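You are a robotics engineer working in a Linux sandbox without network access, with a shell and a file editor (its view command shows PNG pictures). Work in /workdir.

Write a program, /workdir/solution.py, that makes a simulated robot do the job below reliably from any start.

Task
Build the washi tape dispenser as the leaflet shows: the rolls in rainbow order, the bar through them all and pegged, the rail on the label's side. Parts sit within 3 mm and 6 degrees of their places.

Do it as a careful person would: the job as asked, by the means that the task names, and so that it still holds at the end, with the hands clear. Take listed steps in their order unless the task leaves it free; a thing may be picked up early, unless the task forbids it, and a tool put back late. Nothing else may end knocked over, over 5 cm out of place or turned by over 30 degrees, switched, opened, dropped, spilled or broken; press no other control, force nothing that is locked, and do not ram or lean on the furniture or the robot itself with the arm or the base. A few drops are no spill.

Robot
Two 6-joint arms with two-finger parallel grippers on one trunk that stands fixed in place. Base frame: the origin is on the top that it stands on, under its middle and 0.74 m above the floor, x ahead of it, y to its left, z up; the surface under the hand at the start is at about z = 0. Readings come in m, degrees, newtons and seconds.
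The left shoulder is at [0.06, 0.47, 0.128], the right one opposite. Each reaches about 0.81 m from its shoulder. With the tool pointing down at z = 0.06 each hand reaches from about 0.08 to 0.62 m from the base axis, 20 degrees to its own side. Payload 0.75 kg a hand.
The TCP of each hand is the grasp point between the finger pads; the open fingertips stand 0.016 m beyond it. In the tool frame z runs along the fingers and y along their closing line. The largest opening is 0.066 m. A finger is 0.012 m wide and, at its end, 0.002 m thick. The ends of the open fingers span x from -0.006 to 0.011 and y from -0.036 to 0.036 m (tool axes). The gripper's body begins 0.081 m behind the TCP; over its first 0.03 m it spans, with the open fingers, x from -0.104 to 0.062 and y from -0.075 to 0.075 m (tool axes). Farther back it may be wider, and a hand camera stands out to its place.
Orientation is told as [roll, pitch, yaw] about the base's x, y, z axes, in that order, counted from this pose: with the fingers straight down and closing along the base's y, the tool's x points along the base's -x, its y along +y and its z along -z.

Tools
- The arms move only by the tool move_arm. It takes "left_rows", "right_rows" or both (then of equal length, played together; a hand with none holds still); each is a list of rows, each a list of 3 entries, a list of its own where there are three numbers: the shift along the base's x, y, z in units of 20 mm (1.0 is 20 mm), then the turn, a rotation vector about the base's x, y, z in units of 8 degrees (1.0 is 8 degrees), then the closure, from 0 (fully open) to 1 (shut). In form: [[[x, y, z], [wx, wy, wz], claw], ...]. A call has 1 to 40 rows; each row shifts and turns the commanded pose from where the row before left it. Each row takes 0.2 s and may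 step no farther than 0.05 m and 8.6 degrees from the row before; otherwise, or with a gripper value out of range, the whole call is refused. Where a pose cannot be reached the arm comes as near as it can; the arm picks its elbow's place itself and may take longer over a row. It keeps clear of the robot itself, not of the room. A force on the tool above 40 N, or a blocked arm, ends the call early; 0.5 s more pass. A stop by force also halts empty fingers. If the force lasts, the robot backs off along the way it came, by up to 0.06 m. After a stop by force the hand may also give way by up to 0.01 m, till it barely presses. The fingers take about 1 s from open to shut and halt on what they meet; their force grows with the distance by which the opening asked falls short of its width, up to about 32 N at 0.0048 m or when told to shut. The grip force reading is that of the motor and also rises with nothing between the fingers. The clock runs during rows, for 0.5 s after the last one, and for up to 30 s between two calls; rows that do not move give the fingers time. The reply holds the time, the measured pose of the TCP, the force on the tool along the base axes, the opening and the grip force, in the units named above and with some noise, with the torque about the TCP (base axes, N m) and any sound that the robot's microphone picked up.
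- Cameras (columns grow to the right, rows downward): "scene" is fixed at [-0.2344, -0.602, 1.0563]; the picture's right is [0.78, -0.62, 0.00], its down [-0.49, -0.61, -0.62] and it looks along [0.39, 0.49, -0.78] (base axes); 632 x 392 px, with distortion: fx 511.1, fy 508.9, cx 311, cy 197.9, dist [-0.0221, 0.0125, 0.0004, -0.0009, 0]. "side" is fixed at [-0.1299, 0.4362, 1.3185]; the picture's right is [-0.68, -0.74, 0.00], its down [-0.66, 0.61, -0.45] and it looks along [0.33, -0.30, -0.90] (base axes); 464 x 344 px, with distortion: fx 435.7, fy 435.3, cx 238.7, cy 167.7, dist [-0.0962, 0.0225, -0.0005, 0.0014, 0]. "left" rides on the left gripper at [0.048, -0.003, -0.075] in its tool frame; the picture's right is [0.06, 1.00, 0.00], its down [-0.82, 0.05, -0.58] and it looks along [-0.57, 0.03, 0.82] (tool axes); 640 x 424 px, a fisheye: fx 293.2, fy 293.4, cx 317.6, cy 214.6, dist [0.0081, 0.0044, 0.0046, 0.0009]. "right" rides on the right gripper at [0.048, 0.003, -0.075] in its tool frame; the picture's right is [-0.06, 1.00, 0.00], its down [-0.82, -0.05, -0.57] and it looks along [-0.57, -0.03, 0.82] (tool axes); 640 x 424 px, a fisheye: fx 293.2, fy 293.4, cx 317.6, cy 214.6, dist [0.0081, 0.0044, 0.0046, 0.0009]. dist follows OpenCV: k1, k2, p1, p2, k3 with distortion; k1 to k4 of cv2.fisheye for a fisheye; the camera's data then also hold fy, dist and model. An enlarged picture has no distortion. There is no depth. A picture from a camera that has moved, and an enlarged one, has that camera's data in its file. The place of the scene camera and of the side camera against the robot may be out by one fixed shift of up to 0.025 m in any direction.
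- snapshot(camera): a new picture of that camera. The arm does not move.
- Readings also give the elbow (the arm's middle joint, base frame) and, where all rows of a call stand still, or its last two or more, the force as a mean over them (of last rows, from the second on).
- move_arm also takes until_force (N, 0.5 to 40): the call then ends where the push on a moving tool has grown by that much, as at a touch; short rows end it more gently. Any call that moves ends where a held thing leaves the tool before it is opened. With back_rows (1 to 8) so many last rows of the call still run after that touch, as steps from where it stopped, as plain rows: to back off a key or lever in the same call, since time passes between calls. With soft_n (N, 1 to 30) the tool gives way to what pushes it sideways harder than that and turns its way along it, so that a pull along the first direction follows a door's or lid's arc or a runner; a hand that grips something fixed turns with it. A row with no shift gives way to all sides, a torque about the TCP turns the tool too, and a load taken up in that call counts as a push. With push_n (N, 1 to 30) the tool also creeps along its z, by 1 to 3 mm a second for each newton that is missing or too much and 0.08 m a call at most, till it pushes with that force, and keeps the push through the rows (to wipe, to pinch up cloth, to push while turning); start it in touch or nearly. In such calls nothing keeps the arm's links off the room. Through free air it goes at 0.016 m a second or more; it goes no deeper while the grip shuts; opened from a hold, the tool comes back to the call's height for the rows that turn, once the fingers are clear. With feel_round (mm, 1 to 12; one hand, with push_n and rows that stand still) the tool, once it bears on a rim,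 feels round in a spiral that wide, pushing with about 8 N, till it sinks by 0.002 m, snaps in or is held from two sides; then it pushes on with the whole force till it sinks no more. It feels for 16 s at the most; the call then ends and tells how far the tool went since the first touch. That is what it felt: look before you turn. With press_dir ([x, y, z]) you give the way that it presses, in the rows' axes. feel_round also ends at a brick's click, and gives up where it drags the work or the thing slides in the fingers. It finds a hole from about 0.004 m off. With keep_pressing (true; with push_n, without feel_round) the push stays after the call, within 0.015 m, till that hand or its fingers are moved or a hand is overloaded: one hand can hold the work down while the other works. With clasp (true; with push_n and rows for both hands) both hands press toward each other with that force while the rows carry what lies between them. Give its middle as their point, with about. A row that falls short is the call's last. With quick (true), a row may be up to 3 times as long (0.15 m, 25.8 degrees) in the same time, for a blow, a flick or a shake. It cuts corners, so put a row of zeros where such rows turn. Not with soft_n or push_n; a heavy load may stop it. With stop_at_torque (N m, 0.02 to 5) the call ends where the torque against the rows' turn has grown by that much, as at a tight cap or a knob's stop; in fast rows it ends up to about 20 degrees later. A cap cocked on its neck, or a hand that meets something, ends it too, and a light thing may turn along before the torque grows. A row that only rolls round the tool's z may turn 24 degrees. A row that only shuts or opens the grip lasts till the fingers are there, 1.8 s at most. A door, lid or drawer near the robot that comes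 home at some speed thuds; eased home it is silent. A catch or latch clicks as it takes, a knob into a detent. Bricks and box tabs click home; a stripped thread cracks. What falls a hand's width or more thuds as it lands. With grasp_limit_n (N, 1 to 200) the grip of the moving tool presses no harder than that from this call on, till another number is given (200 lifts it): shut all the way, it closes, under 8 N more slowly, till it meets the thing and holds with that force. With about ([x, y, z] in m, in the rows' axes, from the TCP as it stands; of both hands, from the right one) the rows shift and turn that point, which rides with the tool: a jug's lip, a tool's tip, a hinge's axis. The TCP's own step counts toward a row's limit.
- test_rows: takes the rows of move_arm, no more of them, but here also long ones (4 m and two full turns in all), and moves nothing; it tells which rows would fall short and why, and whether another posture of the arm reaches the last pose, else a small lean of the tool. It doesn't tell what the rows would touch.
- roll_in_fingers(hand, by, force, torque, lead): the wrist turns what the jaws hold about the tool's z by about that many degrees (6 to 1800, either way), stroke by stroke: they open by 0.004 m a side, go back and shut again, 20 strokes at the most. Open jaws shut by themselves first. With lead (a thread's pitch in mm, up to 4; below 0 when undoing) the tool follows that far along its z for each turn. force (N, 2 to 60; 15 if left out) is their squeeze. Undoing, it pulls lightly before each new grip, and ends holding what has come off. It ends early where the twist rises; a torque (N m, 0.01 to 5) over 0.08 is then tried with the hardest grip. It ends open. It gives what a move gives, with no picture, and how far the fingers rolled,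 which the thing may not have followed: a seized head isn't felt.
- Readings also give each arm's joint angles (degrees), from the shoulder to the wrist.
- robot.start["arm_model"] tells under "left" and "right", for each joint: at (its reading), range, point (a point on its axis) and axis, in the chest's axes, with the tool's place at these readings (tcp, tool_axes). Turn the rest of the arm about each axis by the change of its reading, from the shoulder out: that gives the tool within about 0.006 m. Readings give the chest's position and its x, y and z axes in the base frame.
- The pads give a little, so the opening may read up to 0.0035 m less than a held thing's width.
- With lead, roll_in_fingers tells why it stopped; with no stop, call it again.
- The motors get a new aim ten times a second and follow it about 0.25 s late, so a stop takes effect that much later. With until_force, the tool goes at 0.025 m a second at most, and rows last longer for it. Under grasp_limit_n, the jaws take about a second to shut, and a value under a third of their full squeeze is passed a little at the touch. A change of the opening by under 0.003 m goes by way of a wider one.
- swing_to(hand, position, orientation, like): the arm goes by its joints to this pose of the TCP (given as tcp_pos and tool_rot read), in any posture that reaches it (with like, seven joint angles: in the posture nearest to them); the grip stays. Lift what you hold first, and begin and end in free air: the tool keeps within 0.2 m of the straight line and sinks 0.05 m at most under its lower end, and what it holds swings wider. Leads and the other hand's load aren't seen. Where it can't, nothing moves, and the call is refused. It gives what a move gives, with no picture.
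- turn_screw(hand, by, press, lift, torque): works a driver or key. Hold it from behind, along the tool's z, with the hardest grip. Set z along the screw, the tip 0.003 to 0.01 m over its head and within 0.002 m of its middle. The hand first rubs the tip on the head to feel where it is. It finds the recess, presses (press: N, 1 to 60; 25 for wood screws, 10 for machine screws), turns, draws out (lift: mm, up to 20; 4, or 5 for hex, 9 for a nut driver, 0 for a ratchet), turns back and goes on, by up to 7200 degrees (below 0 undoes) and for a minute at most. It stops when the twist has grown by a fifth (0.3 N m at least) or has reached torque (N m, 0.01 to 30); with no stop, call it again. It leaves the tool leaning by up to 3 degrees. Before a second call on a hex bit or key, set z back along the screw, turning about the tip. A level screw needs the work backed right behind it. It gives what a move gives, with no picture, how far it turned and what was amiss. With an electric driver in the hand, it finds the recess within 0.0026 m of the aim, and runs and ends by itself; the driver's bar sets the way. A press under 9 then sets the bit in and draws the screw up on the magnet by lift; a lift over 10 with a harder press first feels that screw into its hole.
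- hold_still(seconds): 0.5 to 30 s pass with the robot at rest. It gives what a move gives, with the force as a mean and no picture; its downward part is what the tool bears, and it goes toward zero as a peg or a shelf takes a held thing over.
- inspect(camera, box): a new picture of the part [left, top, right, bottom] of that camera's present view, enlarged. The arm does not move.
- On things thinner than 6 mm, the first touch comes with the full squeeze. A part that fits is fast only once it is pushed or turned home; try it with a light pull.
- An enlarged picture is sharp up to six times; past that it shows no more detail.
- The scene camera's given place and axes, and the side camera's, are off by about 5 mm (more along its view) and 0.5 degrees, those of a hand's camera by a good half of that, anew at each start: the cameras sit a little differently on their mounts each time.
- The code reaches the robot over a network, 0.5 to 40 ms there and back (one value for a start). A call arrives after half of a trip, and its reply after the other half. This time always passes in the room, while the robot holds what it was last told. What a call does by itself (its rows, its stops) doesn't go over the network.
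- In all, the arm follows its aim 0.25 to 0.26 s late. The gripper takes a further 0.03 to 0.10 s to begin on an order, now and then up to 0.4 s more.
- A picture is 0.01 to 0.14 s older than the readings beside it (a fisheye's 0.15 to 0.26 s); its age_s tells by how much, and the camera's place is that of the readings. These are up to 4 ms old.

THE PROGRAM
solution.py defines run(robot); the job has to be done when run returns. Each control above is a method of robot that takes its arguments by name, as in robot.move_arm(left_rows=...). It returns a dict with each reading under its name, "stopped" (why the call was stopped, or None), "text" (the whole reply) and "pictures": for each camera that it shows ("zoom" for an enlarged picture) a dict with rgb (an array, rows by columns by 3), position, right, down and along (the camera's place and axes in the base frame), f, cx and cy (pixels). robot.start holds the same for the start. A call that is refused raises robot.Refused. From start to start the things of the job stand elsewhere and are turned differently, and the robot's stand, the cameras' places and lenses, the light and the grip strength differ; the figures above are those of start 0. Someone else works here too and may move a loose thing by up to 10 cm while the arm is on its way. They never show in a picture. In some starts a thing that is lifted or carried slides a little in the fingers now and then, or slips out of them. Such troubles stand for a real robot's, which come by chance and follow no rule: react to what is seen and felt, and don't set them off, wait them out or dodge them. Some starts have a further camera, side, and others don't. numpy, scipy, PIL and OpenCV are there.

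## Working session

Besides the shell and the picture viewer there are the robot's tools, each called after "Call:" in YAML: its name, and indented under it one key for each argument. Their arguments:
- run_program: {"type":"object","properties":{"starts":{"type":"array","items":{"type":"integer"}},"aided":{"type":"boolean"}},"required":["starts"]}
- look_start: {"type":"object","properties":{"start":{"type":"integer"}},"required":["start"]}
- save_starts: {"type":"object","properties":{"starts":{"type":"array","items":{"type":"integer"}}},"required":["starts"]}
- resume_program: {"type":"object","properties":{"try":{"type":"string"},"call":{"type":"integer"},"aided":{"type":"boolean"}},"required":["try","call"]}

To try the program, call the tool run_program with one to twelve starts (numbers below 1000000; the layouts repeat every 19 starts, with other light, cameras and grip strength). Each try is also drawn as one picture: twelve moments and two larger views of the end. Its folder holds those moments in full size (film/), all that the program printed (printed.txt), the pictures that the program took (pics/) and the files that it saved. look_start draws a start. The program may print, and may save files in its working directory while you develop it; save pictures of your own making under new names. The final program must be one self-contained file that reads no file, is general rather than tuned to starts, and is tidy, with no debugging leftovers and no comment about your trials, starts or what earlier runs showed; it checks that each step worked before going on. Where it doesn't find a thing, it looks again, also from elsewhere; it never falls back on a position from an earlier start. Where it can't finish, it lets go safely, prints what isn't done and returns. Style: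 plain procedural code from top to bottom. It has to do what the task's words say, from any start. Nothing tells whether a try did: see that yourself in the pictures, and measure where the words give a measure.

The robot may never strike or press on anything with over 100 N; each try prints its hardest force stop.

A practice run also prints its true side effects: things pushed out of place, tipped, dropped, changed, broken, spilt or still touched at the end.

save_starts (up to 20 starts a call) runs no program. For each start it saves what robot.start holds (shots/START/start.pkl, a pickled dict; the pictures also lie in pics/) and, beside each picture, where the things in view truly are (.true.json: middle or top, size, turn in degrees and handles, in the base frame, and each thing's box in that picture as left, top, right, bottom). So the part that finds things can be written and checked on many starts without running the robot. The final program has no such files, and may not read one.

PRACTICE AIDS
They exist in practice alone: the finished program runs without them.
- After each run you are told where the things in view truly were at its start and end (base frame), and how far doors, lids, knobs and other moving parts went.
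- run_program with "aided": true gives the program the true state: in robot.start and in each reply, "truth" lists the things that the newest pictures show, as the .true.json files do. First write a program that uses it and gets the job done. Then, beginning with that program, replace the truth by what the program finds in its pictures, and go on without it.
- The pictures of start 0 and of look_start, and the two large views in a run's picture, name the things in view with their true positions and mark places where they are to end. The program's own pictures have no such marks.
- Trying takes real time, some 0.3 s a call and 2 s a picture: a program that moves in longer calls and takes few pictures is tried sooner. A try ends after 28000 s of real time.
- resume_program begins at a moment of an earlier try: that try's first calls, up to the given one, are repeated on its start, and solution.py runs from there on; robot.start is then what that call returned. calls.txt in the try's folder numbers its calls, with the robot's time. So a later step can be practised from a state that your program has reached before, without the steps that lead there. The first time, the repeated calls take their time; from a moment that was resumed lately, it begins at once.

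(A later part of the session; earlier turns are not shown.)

View /workdir/v/a.png

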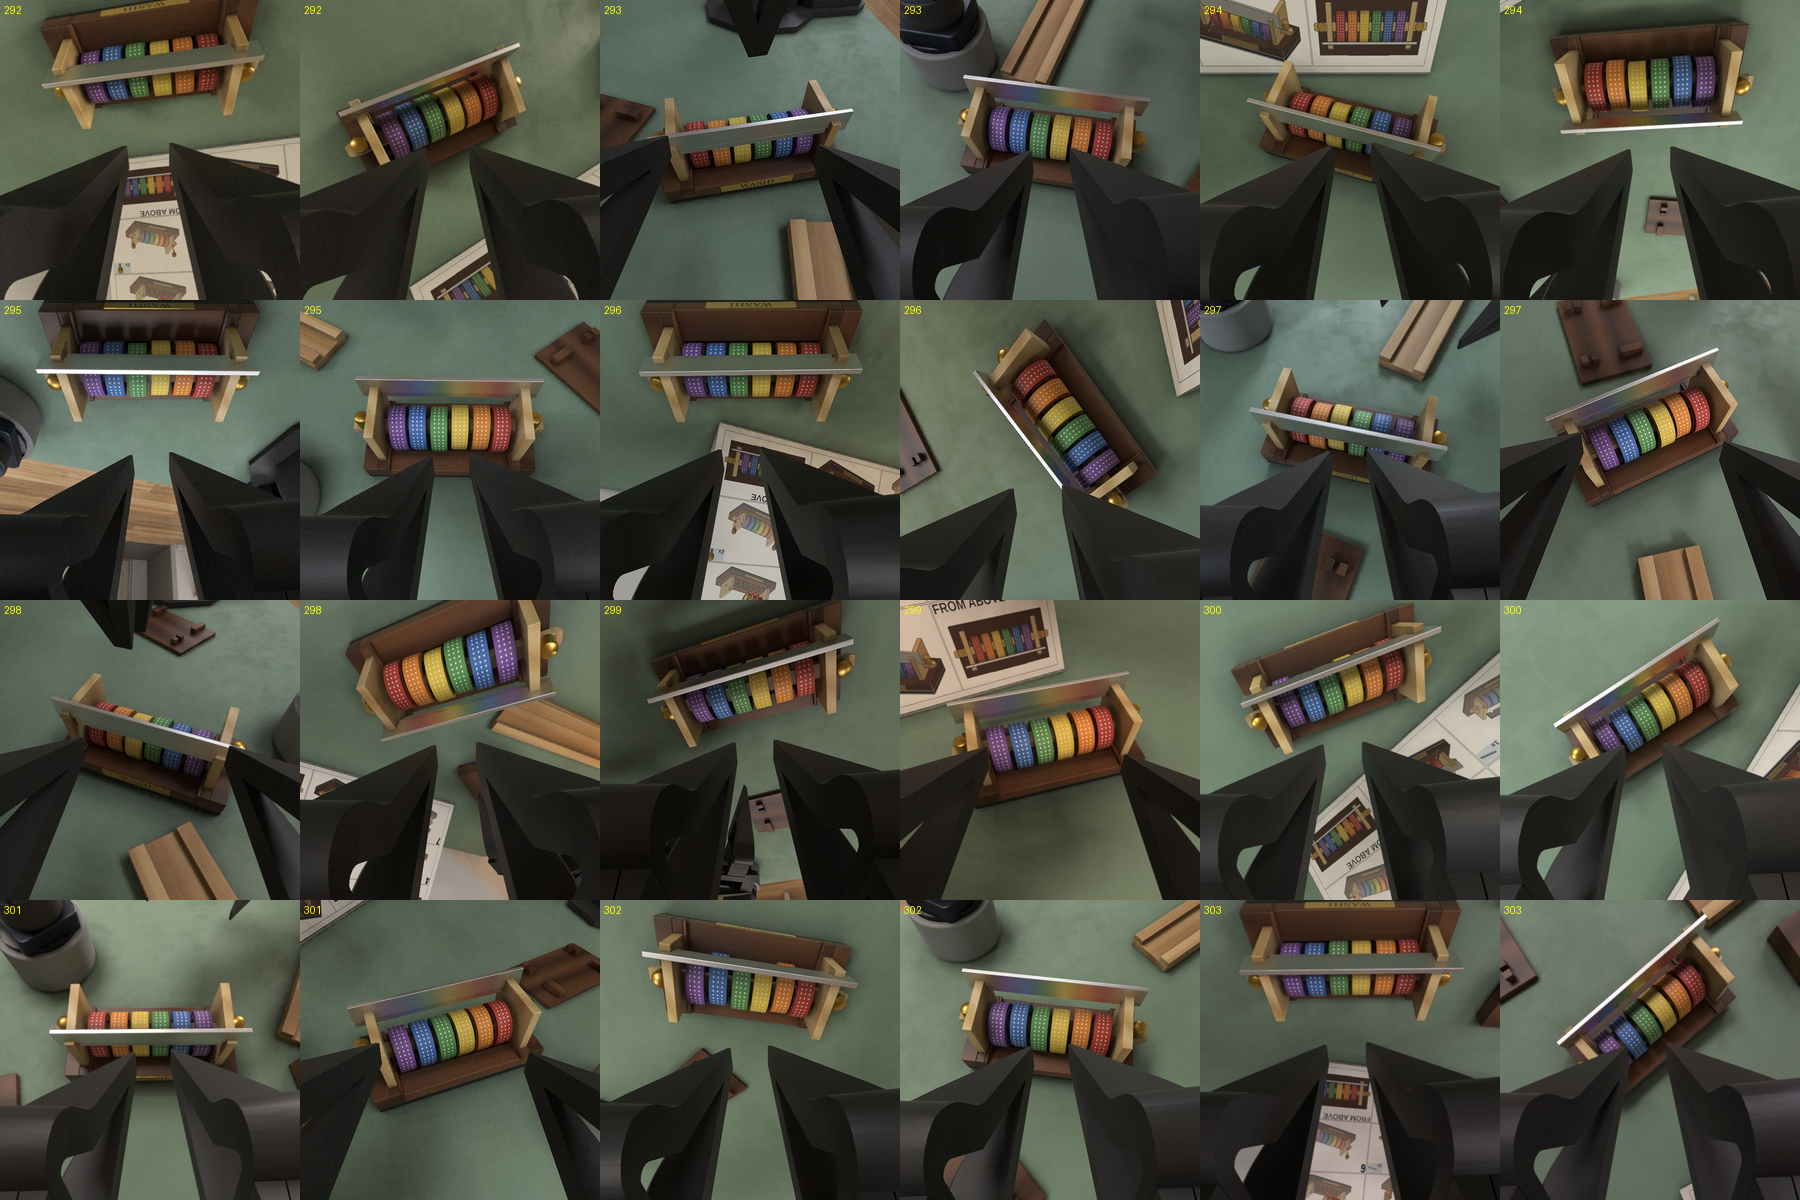

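Call:
run_program:
  starts: [304,305,306,307,308,309,310,313,315,316,320,339]

```text
start 304: the program ran to its end; ended at 3795 s after 2767 calls; force stops 0; side effects: none; picture: runs/043_start304/film.png
truly, at the start (base frame, m): dispenser base middle [0.404, -0.126, 0.015], turned 51.0 degrees; dotted tape roll middle [0.163, 0.112, 0.029], turned 154.0 degrees; dotted tape roll middle [0.228, 0.248, 0.029], turned 154.0 degrees; dotted tape roll middle [0.119, 0.022, 0.029], turned 154.0 degrees; dotted tape roll middle [0.184, 0.157, 0.029], turned 154.0 degrees; dotted tape roll middle [0.141, 0.067, 0.029], turned 154.0 degrees; dotted tape roll middle [0.206, 0.203, 0.029], turned 154.0 degrees; end cheek middle [0.386, 0.324, 0.035], turned -87.0 degrees; lock peg middle [0.612, 0.285, 0.006], turned -123.0 degrees; end cheek middle [0.389, 0.269, 0.035], turned -87.0 degrees; lock peg middle [0.4, 0.477, 0.006], turned -46.0 degrees; spindle bar middle [0.128, -0.146, 0.018], turned -94.0 degrees; notched rail middle [0.179, -0.149, 0.016], turned -94.0 degrees; parts holder middle [0.39, 0.249, 0.011], turned -87.0 degrees; bar rest middle [0.153, -0.148, 0.007], turned -94.0 degrees; roll holder middle [0.173, 0.135, 0.007], turned -116.0 degrees
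truly, at the end (base frame, m): dispenser base middle [0.404, -0.078, 0.015], turned 60.0 degrees; dotted tape roll middle [0.383, -0.121, 0.035], turned -27.0 degrees; dotted tape roll middle [0.392, -0.104, 0.034], turned 145.0 degrees; dotted tape roll middle [0.4, -0.087, 0.033], turned -27.0 degrees; dotted tape roll middle [0.409, -0.071, 0.033], turned 150.0 degrees; dotted tape roll middle [0.419, -0.054, 0.033], turned 150.0 degrees; dotted tape roll middle [0.428, -0.038, 0.033], turned 150.0 degrees; end cheek middle [0.376, -0.136, 0.044], turned 60.0 degrees; lock peg middle [0.372, -0.146, 0.049], turned -109.0 degrees; end cheek middle [0.437, -0.021, 0.037], turned 60.0 degrees; lock peg middle [0.447, -0.005, 0.041], turned 167.0 degrees; spindle bar middle [0.408, -0.075, 0.042], turned -118.0 degrees; notched rail middle [0.231, -0.002, 0.01], turned 178.0 degrees; parts holder middle [0.39, 0.25, 0.011], turned -87.0 degrees; bar rest middle [0.153, -0.148, 0.007], turned -94.0 degrees; roll holder middle [0.173, 0.135, 0.007], turned -115.0 degrees
the second peg has shifted too far in the fingers
the right arm fell short of its aim
the rail has shifted too far in the fingers
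the right hand does not see the rail as it was offered
a pose was out of reach
the right hand does not see the rail as it was offered
the rail has shifted too far in the fingers
the rail does not go in
a pose was out of reach
Not in place: rail

start 305: the program ran to its end; ended at 1161 s after 828 calls; force stops 0; side effects: none; picture: runs/043_start305/film.png
truly, at the start (base frame, m): dispenser base middle [0.303, -0.011, 0.015], turned 89.0 degrees; dotted tape roll middle [0.139, 0.17, 0.029], turned -170.0 degrees; dotted tape roll middle [0.112, 0.318, 0.029], turned -170.0 degrees; dotted tape roll middle [0.156, 0.072, 0.029], turned -170.0 degrees; dotted tape roll middle [0.13, 0.219, 0.029], turned -170.0 degrees; dotted tape roll middle [0.148, 0.121, 0.029], turned -170.0 degrees; dotted tape roll middle [0.121, 0.268, 0.029], turned -170.0 degrees; end cheek middle [0.451, 0.187, 0.035], turned -86.0 degrees; lock peg middle [0.378, -0.046, 0.006], turned 62.0 degrees; end cheek middle [0.454, 0.132, 0.035], turned -86.0 degrees; lock peg middle [0.354, -0.09, 0.006], turned 158.0 degrees; spindle bar middle [0.157, -0.192, 0.018], turned -105.0 degrees; notched rail middle [0.208, -0.205, 0.016], turned -105.0 degrees; parts holder middle [0.456, 0.112, 0.011], turned -86.0 degrees; bar rest middle [0.183, -0.199, 0.007], turned -105.0 degrees; leaflet middle [0.633, -0.02, 0.133], turned -90.0 degrees
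truly, at the end (base frame, m): dispenser base middle [0.303, -0.011, 0.015], turned 89.0 degrees; dotted tape roll middle [0.303, -0.059, 0.033], turned 179.0 degrees; dotted tape roll middle [0.304, -0.04, 0.033], turned 179.0 degrees; dotted tape roll middle [0.302, -0.021, 0.033], turned -1.0 degrees; dotted tape roll middle [0.303, -0.001, 0.033], turned -1.0 degrees; dotted tape roll middle [0.305, 0.017, 0.033], turned 179.0 degrees; dotted tape roll middle [0.304, 0.037, 0.033], turned -2.0 degrees; end cheek middle [0.305, 0.055, 0.037], turned 89.0 degrees; lock peg middle [0.302, -0.089, 0.041], turned 145.0 degrees; end cheek middle [0.302, -0.077, 0.037], turned 89.0 degrees; lock peg middle [0.306, 0.068, 0.041], turned 99.0 degrees; spindle bar middle [0.304, -0.011, 0.038], turned -91.0 degrees; notched rail middle [0.326, -0.012, 0.063], turned -91.0 degrees; bar rest middle [0.182, -0.199, 0.007], turned -105.0 degrees; roll holder middle [0.135, 0.195, 0.007], turned -80.0 degrees
The dispenser is built.

start 306: the program ran to its end; ended at 1055 s after 787 calls; force stops 0; side effects: none; picture: runs/043_start306/film.png
truly, at the start (base frame, m): dispenser base middle [0.139, 0.014, 0.015], turned 105.0 degrees; dotted tape roll middle [0.226, 0.277, 0.029], turned 168.0 degrees; dotted tape roll middle [0.259, 0.424, 0.029], turned 168.0 degrees; dotted tape roll middle [0.205, 0.18, 0.029], turned 168.0 degrees; dotted tape roll middle [0.237, 0.326, 0.029], turned 168.0 degrees; dotted tape roll middle [0.216, 0.228, 0.029], turned 168.0 degrees; dotted tape roll middle [0.248, 0.375, 0.029], turned 168.0 degrees; end cheek middle [0.358, 0.368, 0.035], turned -81.0 degrees; lock peg middle [0.467, 0.084, 0.006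], turned -78.0 degrees; end cheek middle [0.366, 0.314, 0.035], turned -81.0 degrees; lock peg middle [0.483, 0.111, 0.006], turned -16.0 degrees; spindle bar middle [0.339, -0.162, 0.018], turned -84.0 degrees; notched rail middle [0.391, -0.156, 0.016], turned -84.0 degrees; bar rest middle [0.365, -0.159, 0.007], turned -84.0 degrees; parts holder middle [0.369, 0.294, 0.011], turned -81.0 degrees; roll holder middle [0.231, 0.302, 0.007], turned -102.0 degrees
truly, at the end (base frame, m): dispenser base middle [0.139, 0.013, 0.015], turned 105.0 degrees; dotted tape roll middle [0.15, -0.033, 0.033], turned 15.0 degrees; dotted tape roll middle [0.146, -0.015, 0.033], turned -165.0 degrees; dotted tape roll middle [0.142, 0.004, 0.033], turned -165.0 degrees; dotted tape roll middle [0.135, 0.023, 0.033], turned 15.0 degrees; dotted tape roll middle [0.132, 0.041, 0.033], turned -165.0 degrees; dotted tape roll middle [0.125, 0.059, 0.033], turned 15.0 degrees; end cheek middle [0.156, -0.05, 0.037], turned 105.0 degrees; lock peg middle [0.16, -0.064, 0.041], turned 117.0 degrees; end cheek middle [0.122, 0.077, 0.037], turned 105.0 degrees; lock peg middle [0.118, 0.089, 0.041], turned 144.0 degrees; spindle bar middle [0.139, 0.012, 0.038], turned -75.0 degrees; notched rail middle [0.161, 0.02, 0.063], turned -75.0 degrees; roll holder middle [0.231, 0.302, 0.007], turned -103.0 degrees; parts holder middle [0.37, 0.291, 0.011], turned -81.0 degrees; bar rest middle [0.364, -0.159, 0.007], turned -84.0 degrees
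The dispenser is built.

start 307: the program ran to its end; ended at 920 s after 707 calls; force stops 0; side effects: none; picture: runs/043_start307/film.png
truly, at the start (base frame, m): dispenser base middle [0.195, -0.084, 0.015], turned -152.0 degrees; dotted tape roll middle [0.245, 0.141, 0.029], turned 176.0 degrees; dotted tape roll middle [0.256, 0.291, 0.029], turned 176.0 degrees; dotted tape roll middle [0.237, 0.041, 0.029], turned 176.0 degrees; dotted tape roll middle [0.248, 0.191, 0.029], turned 176.0 degrees; dotted tape roll middle [0.241, 0.091, 0.029], turned 176.0 degrees; dotted tape roll middle [0.252, 0.241, 0.029], turned 176.0 degrees; end cheek middle [0.388, 0.256, 0.035], turned -84.0 degrees; lock peg middle [0.464, -0.025, 0.006], turned -118.0 degrees; end cheek middle [0.394, 0.201, 0.035], turned -84.0 degrees; lock peg middle [0.376, -0.11, 0.006], turned -7.0 degrees; spindle bar middle [0.344, -0.365, 0.018], turned -70.0 degrees; notched rail middle [0.393, -0.348, 0.016], turned -70.0 degrees; parts holder middle [0.396, 0.181, 0.011], turned -84.0 degrees; roll holder middle [0.245, 0.166, 0.007], turned -94.0 degrees; bar rest middle [0.369, -0.356, 0.007], turned -70.0 degrees
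truly, at the end (base frame, m): dispenser base middle [0.195, -0.084, 0.015], turned -152.0 degrees; dotted tape roll middle [0.237, -0.06, 0.033], turned -62.0 degrees; dotted tape roll middle [0.22, -0.069, 0.033], turned -62.0 degrees; dotted tape roll middle [0.203, -0.08, 0.033], turned 118.0 degrees; dotted tape roll middle [0.187, -0.089, 0.033], turned 118.0 degrees; dotted tape roll middle [0.17, -0.097, 0.033], turned 119.0 degrees; dotted tape roll middle [0.153, -0.106, 0.033], turned 118.0 degrees; end cheek middle [0.136, -0.115, 0.037], turned -152.0 degrees; lock peg middle [0.265, -0.045, 0.041], turned -137.0 degrees; end cheek middle [0.253, -0.053, 0.037], turned -152.0 degrees; lock peg middle [0.125, -0.12, 0.041], turned 38.0 degrees; spindle bar middle [0.195, -0.083, 0.038], turned 28.0 degrees; notched rail middle [0.184, -0.063, 0.063], turned 28.0 degrees; bar rest middle [0.369, -0.356, 0.007], turned -70.0 degrees; roll holder middle [0.246, 0.166, 0.007], turned -94.0 degrees; parts holder middle [0.395, 0.182, 0.011], turned -84.0 degrees
the first peg is not where it was
The dispenser is built.

start 308: the program ran to its end; ended at 995 s after 746 calls; force stops 0; side effects: none; picture: runs/043_start308/film.png
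truly, at the start (base frame, m): dispenser base middle [0.313, -0.224, 0.015], turned -164.0 degrees; dotted tape roll middle [0.178, 0.131, 0.029], turned -166.0 degrees; dotted tape roll middle [0.142, 0.277, 0.029], turned -166.0 degrees; dotted tape roll middle [0.203, 0.034, 0.029], turned -166.0 degrees; dotted tape roll middle [0.166, 0.18, 0.029], turned -166.0 degrees; dotted tape roll middle [0.19, 0.083, 0.029], turned -166.0 degrees; dotted tape roll middle [0.154, 0.228, 0.029], turned -166.0 degrees; end cheek middle [0.291, 0.043, 0.035], turned -86.0 degrees; lock peg middle [0.133, 0.013, 0.006], turned -31.0 degrees; end cheek middle [0.295, -0.012, 0.035], turned -86.0 degrees; lock peg middle [0.152, -0.105, 0.006], turned 71.0 degrees; spindle bar middle [0.213, -0.453, 0.018], turned -58.0 degrees; notched rail middle [0.257, -0.426, 0.016], turned -58.0 degrees; bar rest middle [0.235, -0.439, 0.007], turned -58.0 degrees; leaflet middle [0.587, -0.157, 0.133], turned -85.0 degrees; parts holder middle [0.296, -0.031, 0.011], turned -86.0 degrees
truly, at the end (base frame, m): dispenser base middle [0.313, -0.224, 0.015], turned -164.0 degrees; dotted tape roll middle [0.359, -0.212, 0.033], turned 106.0 degrees; dotted tape roll middle [0.34, -0.215, 0.033], turned -74.0 degrees; dotted tape roll middle [0.322, -0.222, 0.033], turned 106.0 degrees; dotted tape roll middle [0.304, -0.228, 0.033], turned 106.0 degrees; dotted tape roll middle [0.286, -0.233, 0.033], turned 106.0 degrees; dotted tape roll middle [0.267, -0.238, 0.033], turned -74.0 degrees; end cheek middle [0.376, -0.205, 0.037], turned -164.0 degrees; lock peg middle [0.237, -0.245, 0.041], turned -154.0 degrees; end cheek middle [0.25, -0.242, 0.037], turned -164.0 degrees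; lock peg middle [0.389, -0.202, 0.041], turned 148.0 degrees; spindle bar middle [0.314, -0.224, 0.038], turned -164.0 degrees; notched rail middle [0.307, -0.201, 0.063], turned -164.0 degrees; bar rest middle [0.235, -0.44, 0.007], turned -59.0 degrees; roll holder middle [0.173, 0.157, 0.007], turned -76.0 degrees
The dispenser is built.

start 309: the program ran to its end; ended at 1110 s after 839 calls; force stops 0; side effects: none; picture: runs/043_start309/film.png
truly, at the start (base frame, m): dispenser base middle [0.226, 0.023, 0.015], turned -160.0 degrees; dotted tape roll middle [0.189, 0.238, 0.029], turned -179.0 degrees; dotted tape roll middle [0.185, 0.388, 0.029], turned -179.0 degrees; dotted tape roll middle [0.191, 0.138, 0.029], turned -179.0 degrees; dotted tape roll middle [0.188, 0.288, 0.029], turned -179.0 degrees; dotted tape roll middle [0.19, 0.188, 0.029], turned -179.0 degrees; dotted tape roll middle [0.186, 0.338, 0.029], turned -179.0 degrees; end cheek middle [0.391, 0.241, 0.035], turned -81.0 degrees; lock peg middle [0.344, -0.065, 0.006], turned -73.0 degrees; end cheek middle [0.4, 0.187, 0.035], turned -81.0 degrees; lock peg middle [0.288, 0.423, 0.006], turned 41.0 degrees; spindle bar middle [0.106, -0.198, 0.018], turned -116.0 degrees; notched rail middle [0.153, -0.221, 0.016], turned -116.0 degrees; parts holder middle [0.403, 0.167, 0.011], turned -81.0 degrees; bar rest middle [0.129, -0.209, 0.007], turned -116.0 degrees; leaflet middle [0.593, 0.095, 0.133], turned -96.0 degrees
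truly, at the end (base frame, m): dispenser base middle [0.188, -0.023, 0.015], turned -150.0 degrees; dotted tape roll middle [0.229, 0.001, 0.033], turned 120.0 degrees; dotted tape roll middle [0.213, -0.009, 0.033], turned 120.0 degrees; dotted tape roll middle [0.197, -0.019, 0.033], turned 120.0 degrees; dotted tape roll middle [0.18, -0.029, 0.033], turned 120.0 degrees; dotted tape roll middle [0.162, -0.037, 0.033], turned -60.0 degrees; dotted tape roll middle [0.146, -0.046, 0.033], turned -60.0 degrees; end cheek middle [0.13, -0.056, 0.037], turned -150.0 degrees; lock peg middle [0.257, 0.017, 0.041], turned 37.0 degrees; end cheek middle [0.244, 0.011, 0.037], turned -149.0 degrees; lock peg middle [0.119, -0.061, 0.041], turned -137.0 degrees; spindle bar middle [0.188, -0.022, 0.038], turned -150.0 degrees; notched rail middle [0.176, -0.003, 0.063], turned -149.0 degrees; roll holder middle [0.188, 0.264, 0.007], turned -89.0 degrees; bar rest middle [0.129, -0.209, 0.007], turned -116.0 degrees; parts holder middle [0.403, 0.168, 0.011], turned -80.0 degrees
the base is not where it was
The dispenser is built.

start 310: the program ran to its end; ended at 1192 s after 861 calls; force stops 0; side effects: none; picture: runs/043_start310/film.png
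truly, at the start (base frame, m): dispenser base middle [0.434, -0.052, 0.015], turned -93.0 degrees; dotted tape roll middle [0.234, 0.216, 0.029], turned 176.0 degrees; dotted tape roll middle [0.243, 0.366, 0.029], turned 176.0 degrees; dotted tape roll middle [0.227, 0.116, 0.029], turned 176.0 degrees; dotted tape roll middle [0.237, 0.266, 0.029], turned 176.0 degrees; dotted tape roll middle [0.23, 0.166, 0.029], turned 176.0 degrees; dotted tape roll middle [0.24, 0.316, 0.029], turned 176.0 degrees; end cheek middle [0.399, 0.25, 0.035], turned -83.0 degrees; lock peg middle [0.255, -0.133, 0.006], turned 40.0 degrees; end cheek middle [0.405, 0.195, 0.035], turned -83.0 degrees; lock peg middle [0.161, 0.193, 0.006], turned -39.0 degrees; spindle bar middle [0.226, -0.318, 0.018], turned -114.0 degrees; notched rail middle [0.273, -0.339, 0.016], turned -114.0 degrees; parts holder middle [0.408, 0.175, 0.011], turned -83.0 degrees; roll holder middle [0.234, 0.241, 0.007], turned -94.0 degrees; bar rest middle [0.249, -0.329, 0.007], turned -114.0 degrees
truly, at the end (base frame, m): dispenser base middle [0.434, -0.051, 0.015], turned -92.0 degrees; dotted tape roll middle [0.436, -0.003, 0.033], turned -2.0 degrees; dotted tape roll middle [0.434, -0.022, 0.033], turned -2.0 degrees; dotted tape roll middle [0.435, -0.042, 0.033], turned 178.0 degrees; dotted tape roll middle [0.435, -0.061, 0.033], turned 178.0 degrees; dotted tape roll middle [0.433, -0.08, 0.033], turned -3.0 degrees; dotted tape roll middle [0.431, -0.099, 0.033], turned -2.0 degrees; end cheek middle [0.431, -0.118, 0.037], turned -92.0 degrees; lock peg middle [0.43, -0.131, 0.041], turned 98.0 degrees; end cheek middle [0.437, 0.014, 0.037], turned -92.0 degrees; lock peg middle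 [0.436, 0.027, 0.041], turned -102.0 degrees; spindle bar middle [0.433, -0.052, 0.038], turned 88.0 degrees; notched rail middle [0.411, -0.05, 0.063], turned 88.0 degrees; bar rest middle [0.25, -0.329, 0.007], turned -114.0 degrees; roll holder middle [0.234, 0.241, 0.007], turned -94.0 degrees; parts holder middle [0.407, 0.176, 0.011], turned -84.0 degrees
The dispenser is built.

start 313: the program ran to its end; ended at 1275 s after 940 calls; force stops 0; side effects: none; picture: runs/043_start313/film.png
truly, at the start (base frame, m): dispenser base middle [0.433, -0.29, 0.015], turned -106.0 degrees; dotted tape roll middle [0.246, 0.065, 0.029], turned 179.0 degrees; dotted tape roll middle [0.249, 0.215, 0.029], turned 179.0 degrees; dotted tape roll middle [0.244, -0.035, 0.029], turned 179.0 degrees; dotted tape roll middle [0.247, 0.115, 0.029], turned 179.0 degrees; dotted tape roll middle [0.245, 0.015, 0.029], turned 179.0 degrees; dotted tape roll middle [0.248, 0.165, 0.029], turned 179.0 degrees; end cheek middle [0.356, 0.177, 0.035], turned -95.0 degrees; lock peg middle [0.113, 0.003, 0.006], turned 98.0 degrees; end cheek middle [0.351, 0.122, 0.035], turned -95.0 degrees; lock peg middle [0.318, -0.237, 0.006], turned -156.0 degrees; spindle bar middle [0.172, -0.261, 0.018], turned -115.0 degrees; notched rail middle [0.218, -0.283, 0.016], turned -115.0 degrees; parts holder middle [0.35, 0.102, 0.011], turned -95.0 degrees; roll holder middle [0.245, 0.09, 0.007], turned -91.0 degrees; bar rest middle [0.195, -0.272, 0.007], turned -115.0 degrees
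truly, at the end (base frame, m): dispenser base middle [0.435, -0.289, 0.015], turned -105.0 degrees; dotted tape roll middle [0.448, -0.242, 0.033], turned 165.0 degrees; dotted tape roll middle [0.443, -0.26, 0.033], turned 165.0 degrees; dotted tape roll middle [0.439, -0.279, 0.033], turned -15.0 degrees; dotted tape roll middle [0.433, -0.298, 0.033], turned 165.0 degrees; dotted tape roll middle [0.427, -0.317, 0.033], turned -15.0 degrees; dotted tape roll middle [0.422, -0.335, 0.033], turned -15.0 degrees; end cheek middle [0.418, -0.352, 0.037], turned -105.0 degrees; lock peg middle [0.415, -0.367, 0.041], turned 90.0 degrees; end cheek middle [0.452, -0.225, 0.037], turned -105.0 degrees; lock peg middle [0.454, -0.213, 0.041], turned -2.0 degrees; spindle bar middle [0.435, -0.291, 0.038], turned -104.0 degrees; notched rail middle [0.413, -0.283, 0.063], turned 75.0 degrees; bar rest middle [0.195, -0.272, 0.007], turned -116.0 degrees; parts holder middle [0.35, 0.102, 0.011], turned -95.0 degrees; roll holder middle [0.246, 0.089, 0.007], turned -91.0 degrees
no hand can get at the first peg
no hand can get at the first peg
no hand can get at the first peg
no hand can get at the first peg
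no hand can get at the first peg
no hand can get at the first peg
no hand can get at the first peg
no hand can get at the first peg
Not in place: first peg

start 315: the program ran to its end; ended at 1137 s after 853 calls; force stops 0; side effects: none; picture: runs/043_start315/film.png
truly, at the start (base frame, m): dispenser base middle [0.418, -0.257, 0.015], turned -69.0 degrees; dotted tape roll middle [0.154, 0.188, 0.029], turned 165.0 degrees; dotted tape roll middle [0.192, 0.333, 0.029], turned 165.0 degrees; dotted tape roll middle [0.129, 0.091, 0.029], turned 165.0 degrees; dotted tape roll middle [0.167, 0.236, 0.029], turned 165.0 degrees; dotted tape roll middle [0.142, 0.139, 0.029], turned 165.0 degrees; dotted tape roll middle [0.18, 0.285, 0.029], turned 165.0 degrees; end cheek middle [0.359, 0.368, 0.035], turned -89.0 degrees; lock peg middle [0.438, 0.004, 0.006], turned -115.0 degrees; end cheek middle [0.361, 0.313, 0.035], turned -89.0 degrees; lock peg middle [0.425, 0.117, 0.006], turned 175.0 degrees; spindle bar middle [0.149, -0.175, 0.018], turned -85.0 degrees; notched rail middle [0.201, -0.171, 0.016], turned -85.0 degrees; parts holder middle [0.361, 0.293, 0.011], turned -89.0 degrees; bar rest middle [0.175, -0.173, 0.007], turned -85.0 degrees; roll holder middle [0.16, 0.212, 0.007], turned -105.0 degrees
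truly, at the end (base frame, m): dispenser base middle [0.419, -0.256, 0.015], turned -70.0 degrees; dotted tape roll middle [0.402, -0.211, 0.033], turned -160.0 degrees; dotted tape roll middle [0.409, -0.229, 0.033], turned 20.0 degrees; dotted tape roll middle [0.415, -0.247, 0.033], turned 20.0 degrees; dotted tape roll middle [0.423, -0.265, 0.033], turned -160.0 degrees; dotted tape roll middle [0.429, -0.282, 0.033], turned -160.0 degrees; dotted tape roll middle [0.435, -0.301, 0.033], turned -160.0 degrees; end cheek middle [0.397, -0.193, 0.037], turned -70.0 degrees; lock peg middle [0.391, -0.18, 0.041], turned -61.0 degrees; end cheek middle [0.442, -0.318, 0.037], turned -70.0 degrees; lock peg middle [0.446, -0.329, 0.041], turned -59.0 degrees; spindle bar middle [0.419, -0.254, 0.038], turned -70.0 degrees; notched rail middle [0.399, -0.263, 0.063], turned -70.0 degrees; parts holder middle [0.361, 0.293, 0.011], turned -89.0 degrees; roll holder middle [0.162, 0.212, 0.007], turned -104.0 degrees; bar rest middle [0.175, -0.173, 0.007], turned -85.0 degrees
The dispenser is built.

start 316: the program ran to its end; ended at 1265 s after 908 calls; force stops 0; side effects: none; picture: runs/043_start316/film.png
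truly, at the start (base frame, m): dispenser base middle [0.23, -0.048, 0.015], turned -8.0 degrees; dotted tape roll middle [0.225, 0.16, 0.029], turned -178.0 degrees; dotted tape roll middle [0.22, 0.31, 0.029], turned -178.0 degrees; dotted tape roll middle [0.228, 0.06, 0.029], turned -178.0 degrees; dotted tape roll middle [0.223, 0.21, 0.029], turned -178.0 degrees; dotted tape roll middle [0.227, 0.11, 0.029], turned -178.0 degrees; dotted tape roll middle [0.222, 0.26, 0.029], turned -178.0 degrees; end cheek middle [0.483, 0.204, 0.035], turned -94.0 degrees; lock peg middle [0.397, 0.187, 0.006], turned 4.0 degrees; end cheek middle [0.479, 0.149, 0.035], turned -94.0 degrees; lock peg middle [0.331, -0.317, 0.006], turned 94.0 degrees; spindle bar middle [0.237, -0.253, 0.018], turned -81.0 degrees; notched rail middle [0.288, -0.245, 0.016], turned -81.0 degrees; roll holder middle [0.223, 0.185, 0.007], turned -88.0 degrees; parts holder middle [0.478, 0.129, 0.011], turned -94.0 degrees; leaflet middle [0.525, -0.235, 0.133], turned -91.0 degrees
truly, at the end (base frame, m): dispenser base middle [0.232, -0.08, 0.015], turned 17.0 degrees; dotted tape roll middle [0.186, -0.094, 0.033], turned -73.0 degrees; dotted tape roll middle [0.205, -0.089, 0.033], turned -73.0 degrees; dotted tape roll middle [0.223, -0.083, 0.033], turned -74.0 degrees; dotted tape roll middle [0.241, -0.077, 0.033], turned 106.0 degrees; dotted tape roll middle [0.26, -0.072, 0.033], turned -74.0 degrees; dotted tape roll middle [0.279, -0.066, 0.033], turned -73.0 degrees; end cheek middle [0.296, -0.061, 0.037], turned 17.0 degrees; lock peg middle [0.308, -0.057, 0.041], turned 28.0 degrees; end cheek middle [0.169, -0.099, 0.037], turned 17.0 degrees; lock peg middle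 [0.156, -0.102, 0.041], turned -152.0 degrees; spindle bar middle [0.233, -0.08, 0.038], turned -164.0 degrees; notched rail middle [0.239, -0.101, 0.063], turned 17.0 degrees; bar rest middle [0.262, -0.25, 0.007], turned -81.0 degrees; roll holder middle [0.223, 0.186, 0.007], turned -88.0 degrees; leaflet middle [0.525, -0.235, 0.133], turned -91.0 degrees
The dispenser is built.

start 320: the program ran to its end; ended at 1145 s after 878 calls; force stops 0; side effects: none; picture: runs/043_start320/film.png
truly, at the start (base frame, m): dispenser base middle [0.176, 0.01, 0.015], turned 50.0 degrees; dotted tape roll middle [0.235, 0.252, 0.029], turned 28.0 degrees; dotted tape roll middle [0.203, 0.338, 0.03], turned -152.0 degrees; dotted tape roll middle [0.279, 0.159, 0.029], turned 24.0 degrees; dotted tape roll middle [0.222, 0.276, 0.022], turned 97.0 degrees; dotted tape roll middle [0.268, 0.186, 0.022], turned 79.0 degrees; dotted tape roll middle [0.205, 0.312, 0.027], turned 74.0 degrees; end cheek middle [0.408, 0.251, 0.035], turned -120.0 degrees; lock peg middle [0.244, -0.115, 0.014], turned 37.0 degrees; end cheek middle [0.38, 0.204, 0.035], turned -120.0 degrees; lock peg middle [0.3, -0.094, 0.014], turned -8.0 degrees; spindle bar middle [0.088, -0.19, 0.018], turned -119.0 degrees; notched rail middle [0.134, -0.215, 0.016], turned -119.0 degrees; roll holder middle [0.223, 0.277, 0.007], turned -65.0 degrees; parts holder middle [0.371, 0.186, 0.011], turned -120.0 degrees; bar rest middle [0.111, -0.203, 0.007], turned -119.0 degrees
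truly, at the end (base frame, m): dispenser base middle [0.176, 0.01, 0.015], turned 50.0 degrees; dotted tape roll middle [0.145, -0.026, 0.033], turned 140.0 degrees; dotted tape roll middle [0.158, -0.013, 0.033], turned 140.0 degrees; dotted tape roll middle [0.169, 0.004, 0.033], turned 140.0 degrees; dotted tape roll middle [0.182, 0.016, 0.033], turned 140.0 degrees; dotted tape roll middle [0.195, 0.032, 0.033], turned 140.0 degrees; dotted tape roll middle [0.206, 0.048, 0.033], turned 140.0 degrees; end cheek middle [0.218, 0.061, 0.037], turned 50.0 degrees; lock peg middle [0.226, 0.072, 0.041], turned -6.0 degrees; end cheek middle [0.134, -0.041, 0.037], turned 50.0 degrees; lock peg middle [0.126, -0.05, 0.041], turned 17.0 degrees; spindle bar middle [0.177, 0.011, 0.038], turned -129.0 degrees; notched rail middle [0.194, -0.005, 0.063], turned 50.0 degrees; roll holder middle [0.223, 0.278, 0.007], turned -65.0 degrees; parts holder middle [0.372, 0.187, 0.011], turned -120.0 degrees; bar rest middle [0.111, -0.202, 0.007], turned -119.0 degrees
the rail is not in the right hand
the left hand does not see the rail as it was offered
The dispenser is built.

start 339: the program ran to its end; ended at 1024 s after 778 calls; force stops 0; side effects: none; picture: runs/043_start339/film.png
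truly, at the start (base frame, m): dispenser base middle [0.176, 0.01, 0.015], turned 50.0 degrees; dotted tape roll middle [0.235, 0.252, 0.029], turned 28.0 degrees; dotted tape roll middle [0.203, 0.338, 0.03], turned -152.0 degrees; dotted tape roll middle [0.279, 0.159, 0.029], turned 24.0 degrees; dotted tape roll middle [0.222, 0.276, 0.022], turned 97.0 degrees; dotted tape roll middle [0.268, 0.186, 0.022], turned 79.0 degrees; dotted tape roll middle [0.205, 0.312, 0.027], turned 74.0 degrees; end cheek middle [0.408, 0.251, 0.035], turned -120.0 degrees; lock peg middle [0.244, -0.115, 0.014], turned 37.0 degrees; end cheek middle [0.38, 0.204, 0.035], turned -120.0 degrees; lock peg middle [0.3, -0.094, 0.014], turned -8.0 degrees; spindle bar middle [0.088, -0.19, 0.018], turned -119.0 degrees; notched rail middle [0.134, -0.215, 0.016], turned -119.0 degrees; parts holder middle [0.371, 0.186, 0.011], turned -120.0 degrees; roll holder middle [0.223, 0.277, 0.007], turned -65.0 degrees; bar rest middle [0.111, -0.203, 0.007], turned -119.0 degrees
truly, at the end (base frame, m): dispenser base middle [0.22, -0.022, 0.015], turned 50.0 degrees; dotted tape roll middle [0.188, -0.058, 0.033], turned 140.0 degrees; dotted tape roll middle [0.202, -0.045, 0.033], turned -40.0 degrees; dotted tape roll middle [0.213, -0.029, 0.033], turned 140.0 degrees; dotted tape roll middle [0.225, -0.014, 0.033], turned -40.0 degrees; dotted tape roll middle [0.237, 0.0, 0.033], turned 140.0 degrees; dotted tape roll middle [0.251, 0.014, 0.033], turned 140.0 degrees; end cheek middle [0.262, 0.028, 0.037], turned 50.0 degrees; lock peg middle [0.27, 0.037, 0.041], turned 15.0 degrees; end cheek middle [0.177, -0.073, 0.037], turned 50.0 degrees; lock peg middle [0.169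, -0.084, 0.041], turned -173.0 degrees; spindle bar middle [0.22, -0.024, 0.038], turned -130.0 degrees; notched rail middle [0.237, -0.037, 0.063], turned -130.0 degrees; roll holder middle [0.223, 0.278, 0.007], turned -65.0 degrees; parts holder middle [0.372, 0.187, 0.011], turned -120.0 degrees; bar rest middle [0.111, -0.203, 0.007], turned -119.0 degrees
the base is not where it was
The dispenser is built.
```

```bash
cd /workdir; cat pv.py; cat recon.py | head -50; ls runs/043_start304/film; ./py pv.py 043_start304 700 1500 8 220
```

```text
# pv.py run t0 t1 [every] [size]: montage of the program's pictures between two robot times
import sys,glob
from PIL import Image,ImageDraw
d=glob.glob(f'/workdir/runs/*{sys.argv[1]}')[-1];t0,t1=map(float,sys.argv[2:4]);ev=int((sys.argv+['1'])[4]);S=int((sys.argv+['200','200'])[5])
I=[(int(l.split()[0]),float(l.split()[1])) for l in open(d+'/calls.txt') if l.split()[-1]=='inspect']
F=sorted(glob.glob(d+'/pics/*_zoom.png'),key=lambda f:int(f.split('/')[-1].split('_')[0]))
P=[(c,t,f) for (c,t),f in zip(I,F) if t0<=t<=t1][::ev];n=1600//S
W=Image.new('RGB',(n*S,S*((len(P)+n-1)//n)))
for k,(c,t,f) in enumerate(P):
    W.paste(Image.open(f).resize((S,S)),(k%n*S,k//n*S));ImageDraw.Draw(W).text((k%n*S+2,k//n*S+2),f'{c} {t:.0f}s p{f.split("/")[-1][:-9]}',fill=(255,255,0))
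W.save('/workdir/v/a.png');print(len(P))
# views of a final-build run (pics only) with the belief of a debug run of the same start
from dev import *
import json,dev
class Recon:
    def __init__(s,dbg,fin):
        s.R=Run(dbg);s.nom=[a.camera.T.copy() for a in s.R.job.arms];s.D=f'runs/{fin}/pics/'
    def view(s,n,a=None,width=66):
        job=s.R.job;j=json.load(open(f'{s.D}{n}_zoom.json'));rgb=np.array(Image.open(f'{s.D}{n}_zoom.png').convert('RGB'))
        if a is None:
            t=table_tone([Record(rgb=np.float32(rgb))]);a=int(np.argmin([np.linalg.norm((t-x.table)[:2]) for x in job.arms]))
        arm=job.arms[a];U,_,V=np.linalg.svd(np.c_[j['right'],j['down'],j['along']]);T=pose(U@V,1000*np.array(j['position']))
        set_joints(job,job.arms[1-a],home_joints(job.arms[1-a]));set_joints(job,arm,joints_for(arm,T@inverse(s.nom[a])));arm.width=width
        v=make_view(job,arm,dict(j,rgb=rgb));v.n=n;return v
def show(f): return '-' if f is None else 's%.2f c%.2f L%.0f ev%.0f st%.0f'%(f.support,f.colour,f.length,f.evidence,f.strain)
def where(t): return f'{world(t)[:3,3].round(1)} z{world(t)[:3,2]}'
00_0s.png
01_89s.png
02_199s.png
03_314s.png
04_608s.png
05_936s.png
06_1284s.png
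07_1580s.png
08_2155s.png
09_2647s.png
10_3426s.png
11_3795s.png
22
```

View /workdir/v/a.png

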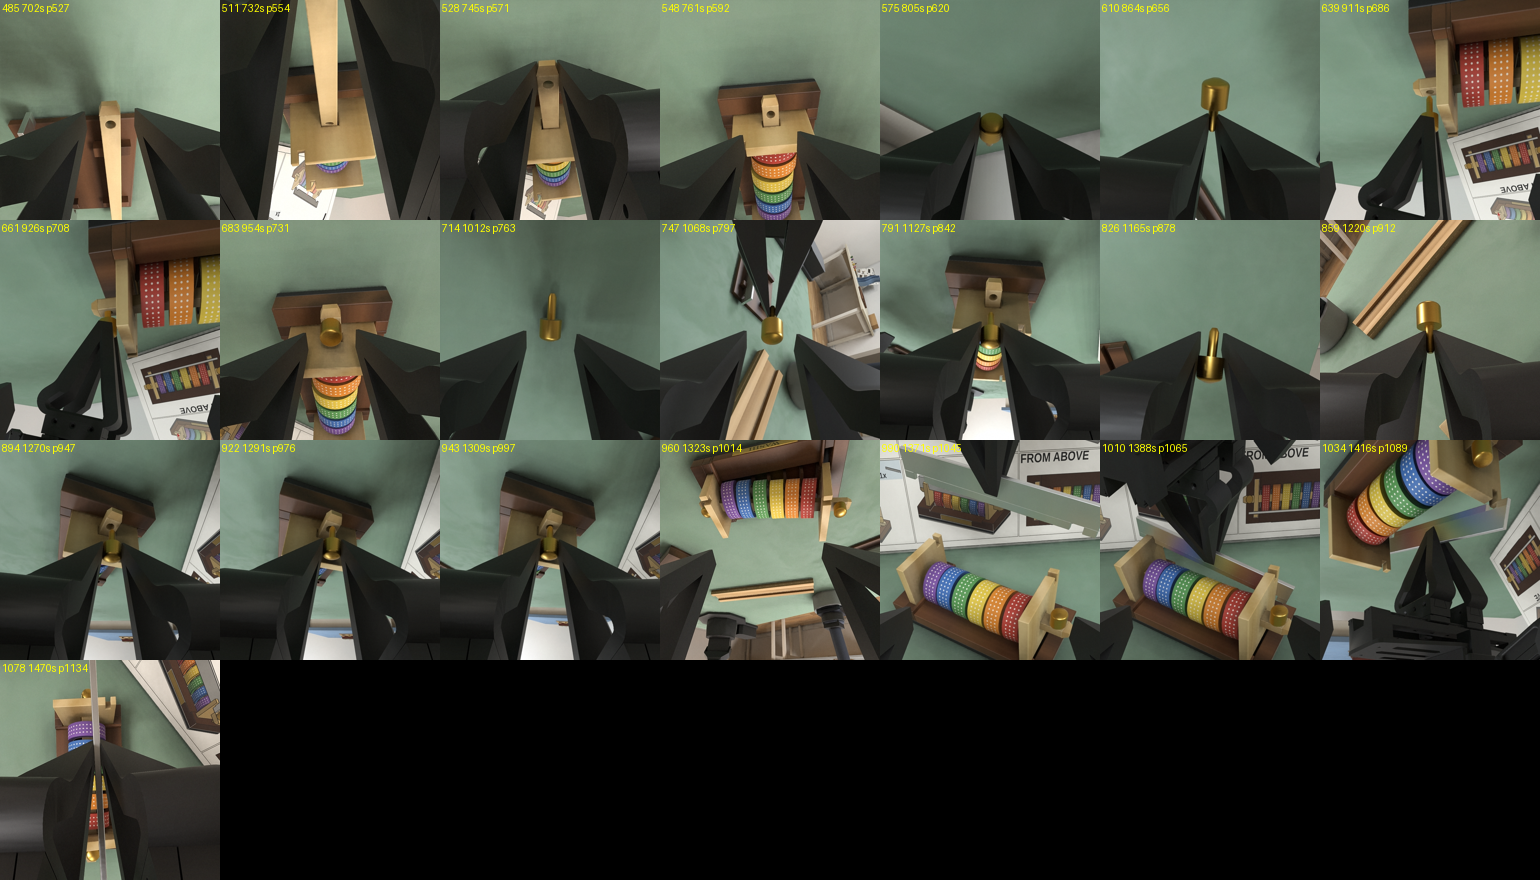

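```bash
cd /workdir && ./py pv.py 043_start304 1368 1425 1 320; awk '$2>1365 && $2<1425 {printf "%s:%s:%s ",$1,$2,substr($4,1,1)}' runs/043_start304/calls.txt
```

```text
22
987:1370.2:m 988:1371.3:h 989:1371.3:i 990:1371.3:i 991:1373.2:m 992:1374.8:m 993:1375.8:h 994:1375.8:i 995:1375.8:i 996:1377.2:m 997:1378.1:m 998:1379.0:m 999:1380.1:h 1000:1380.1:i 1001:1380.1:i 1002:1382.1:m 1003:1383.1:h 1004:1383.1:i 1005:1383.2:i 1006:1384.7:m 1007:1386.5:m 1008:1387.5:h 1009:1387.5:i 1010:1387.5:i 1011:1389.0:h 1012:1389.0:i 1013:1389.0:i 1014:1390.8:m 1015:1400.2:m 1016:1401.2:h 1017:1401.2:i 1018:1401.3:i 1019:1402.6:m 1020:1403.5:m 1021:1404.5:m 1022:1405.4:m 1023:1406.3:m 1024:1407.2:m 1025:1408.2:h 1026:1408.2:i 1027:1408.2:i 1028:1409.6:m 1029:1411.1:m 1030:1412.8:m 1031:1414.5:m 1032:1415.5:h 1033:1415.5:i 1034:1415.6:i 1035:1417.0:h 1036:1417.0:i 1037:1417.1:i 1038:1419.2:m 1039:1420.2:h 1040:1420.2:i 1041:1420.2:i 1042:1421.7:m 1043:1422.6:m 1044:1423.5:m 1045:1424.4:m 
```

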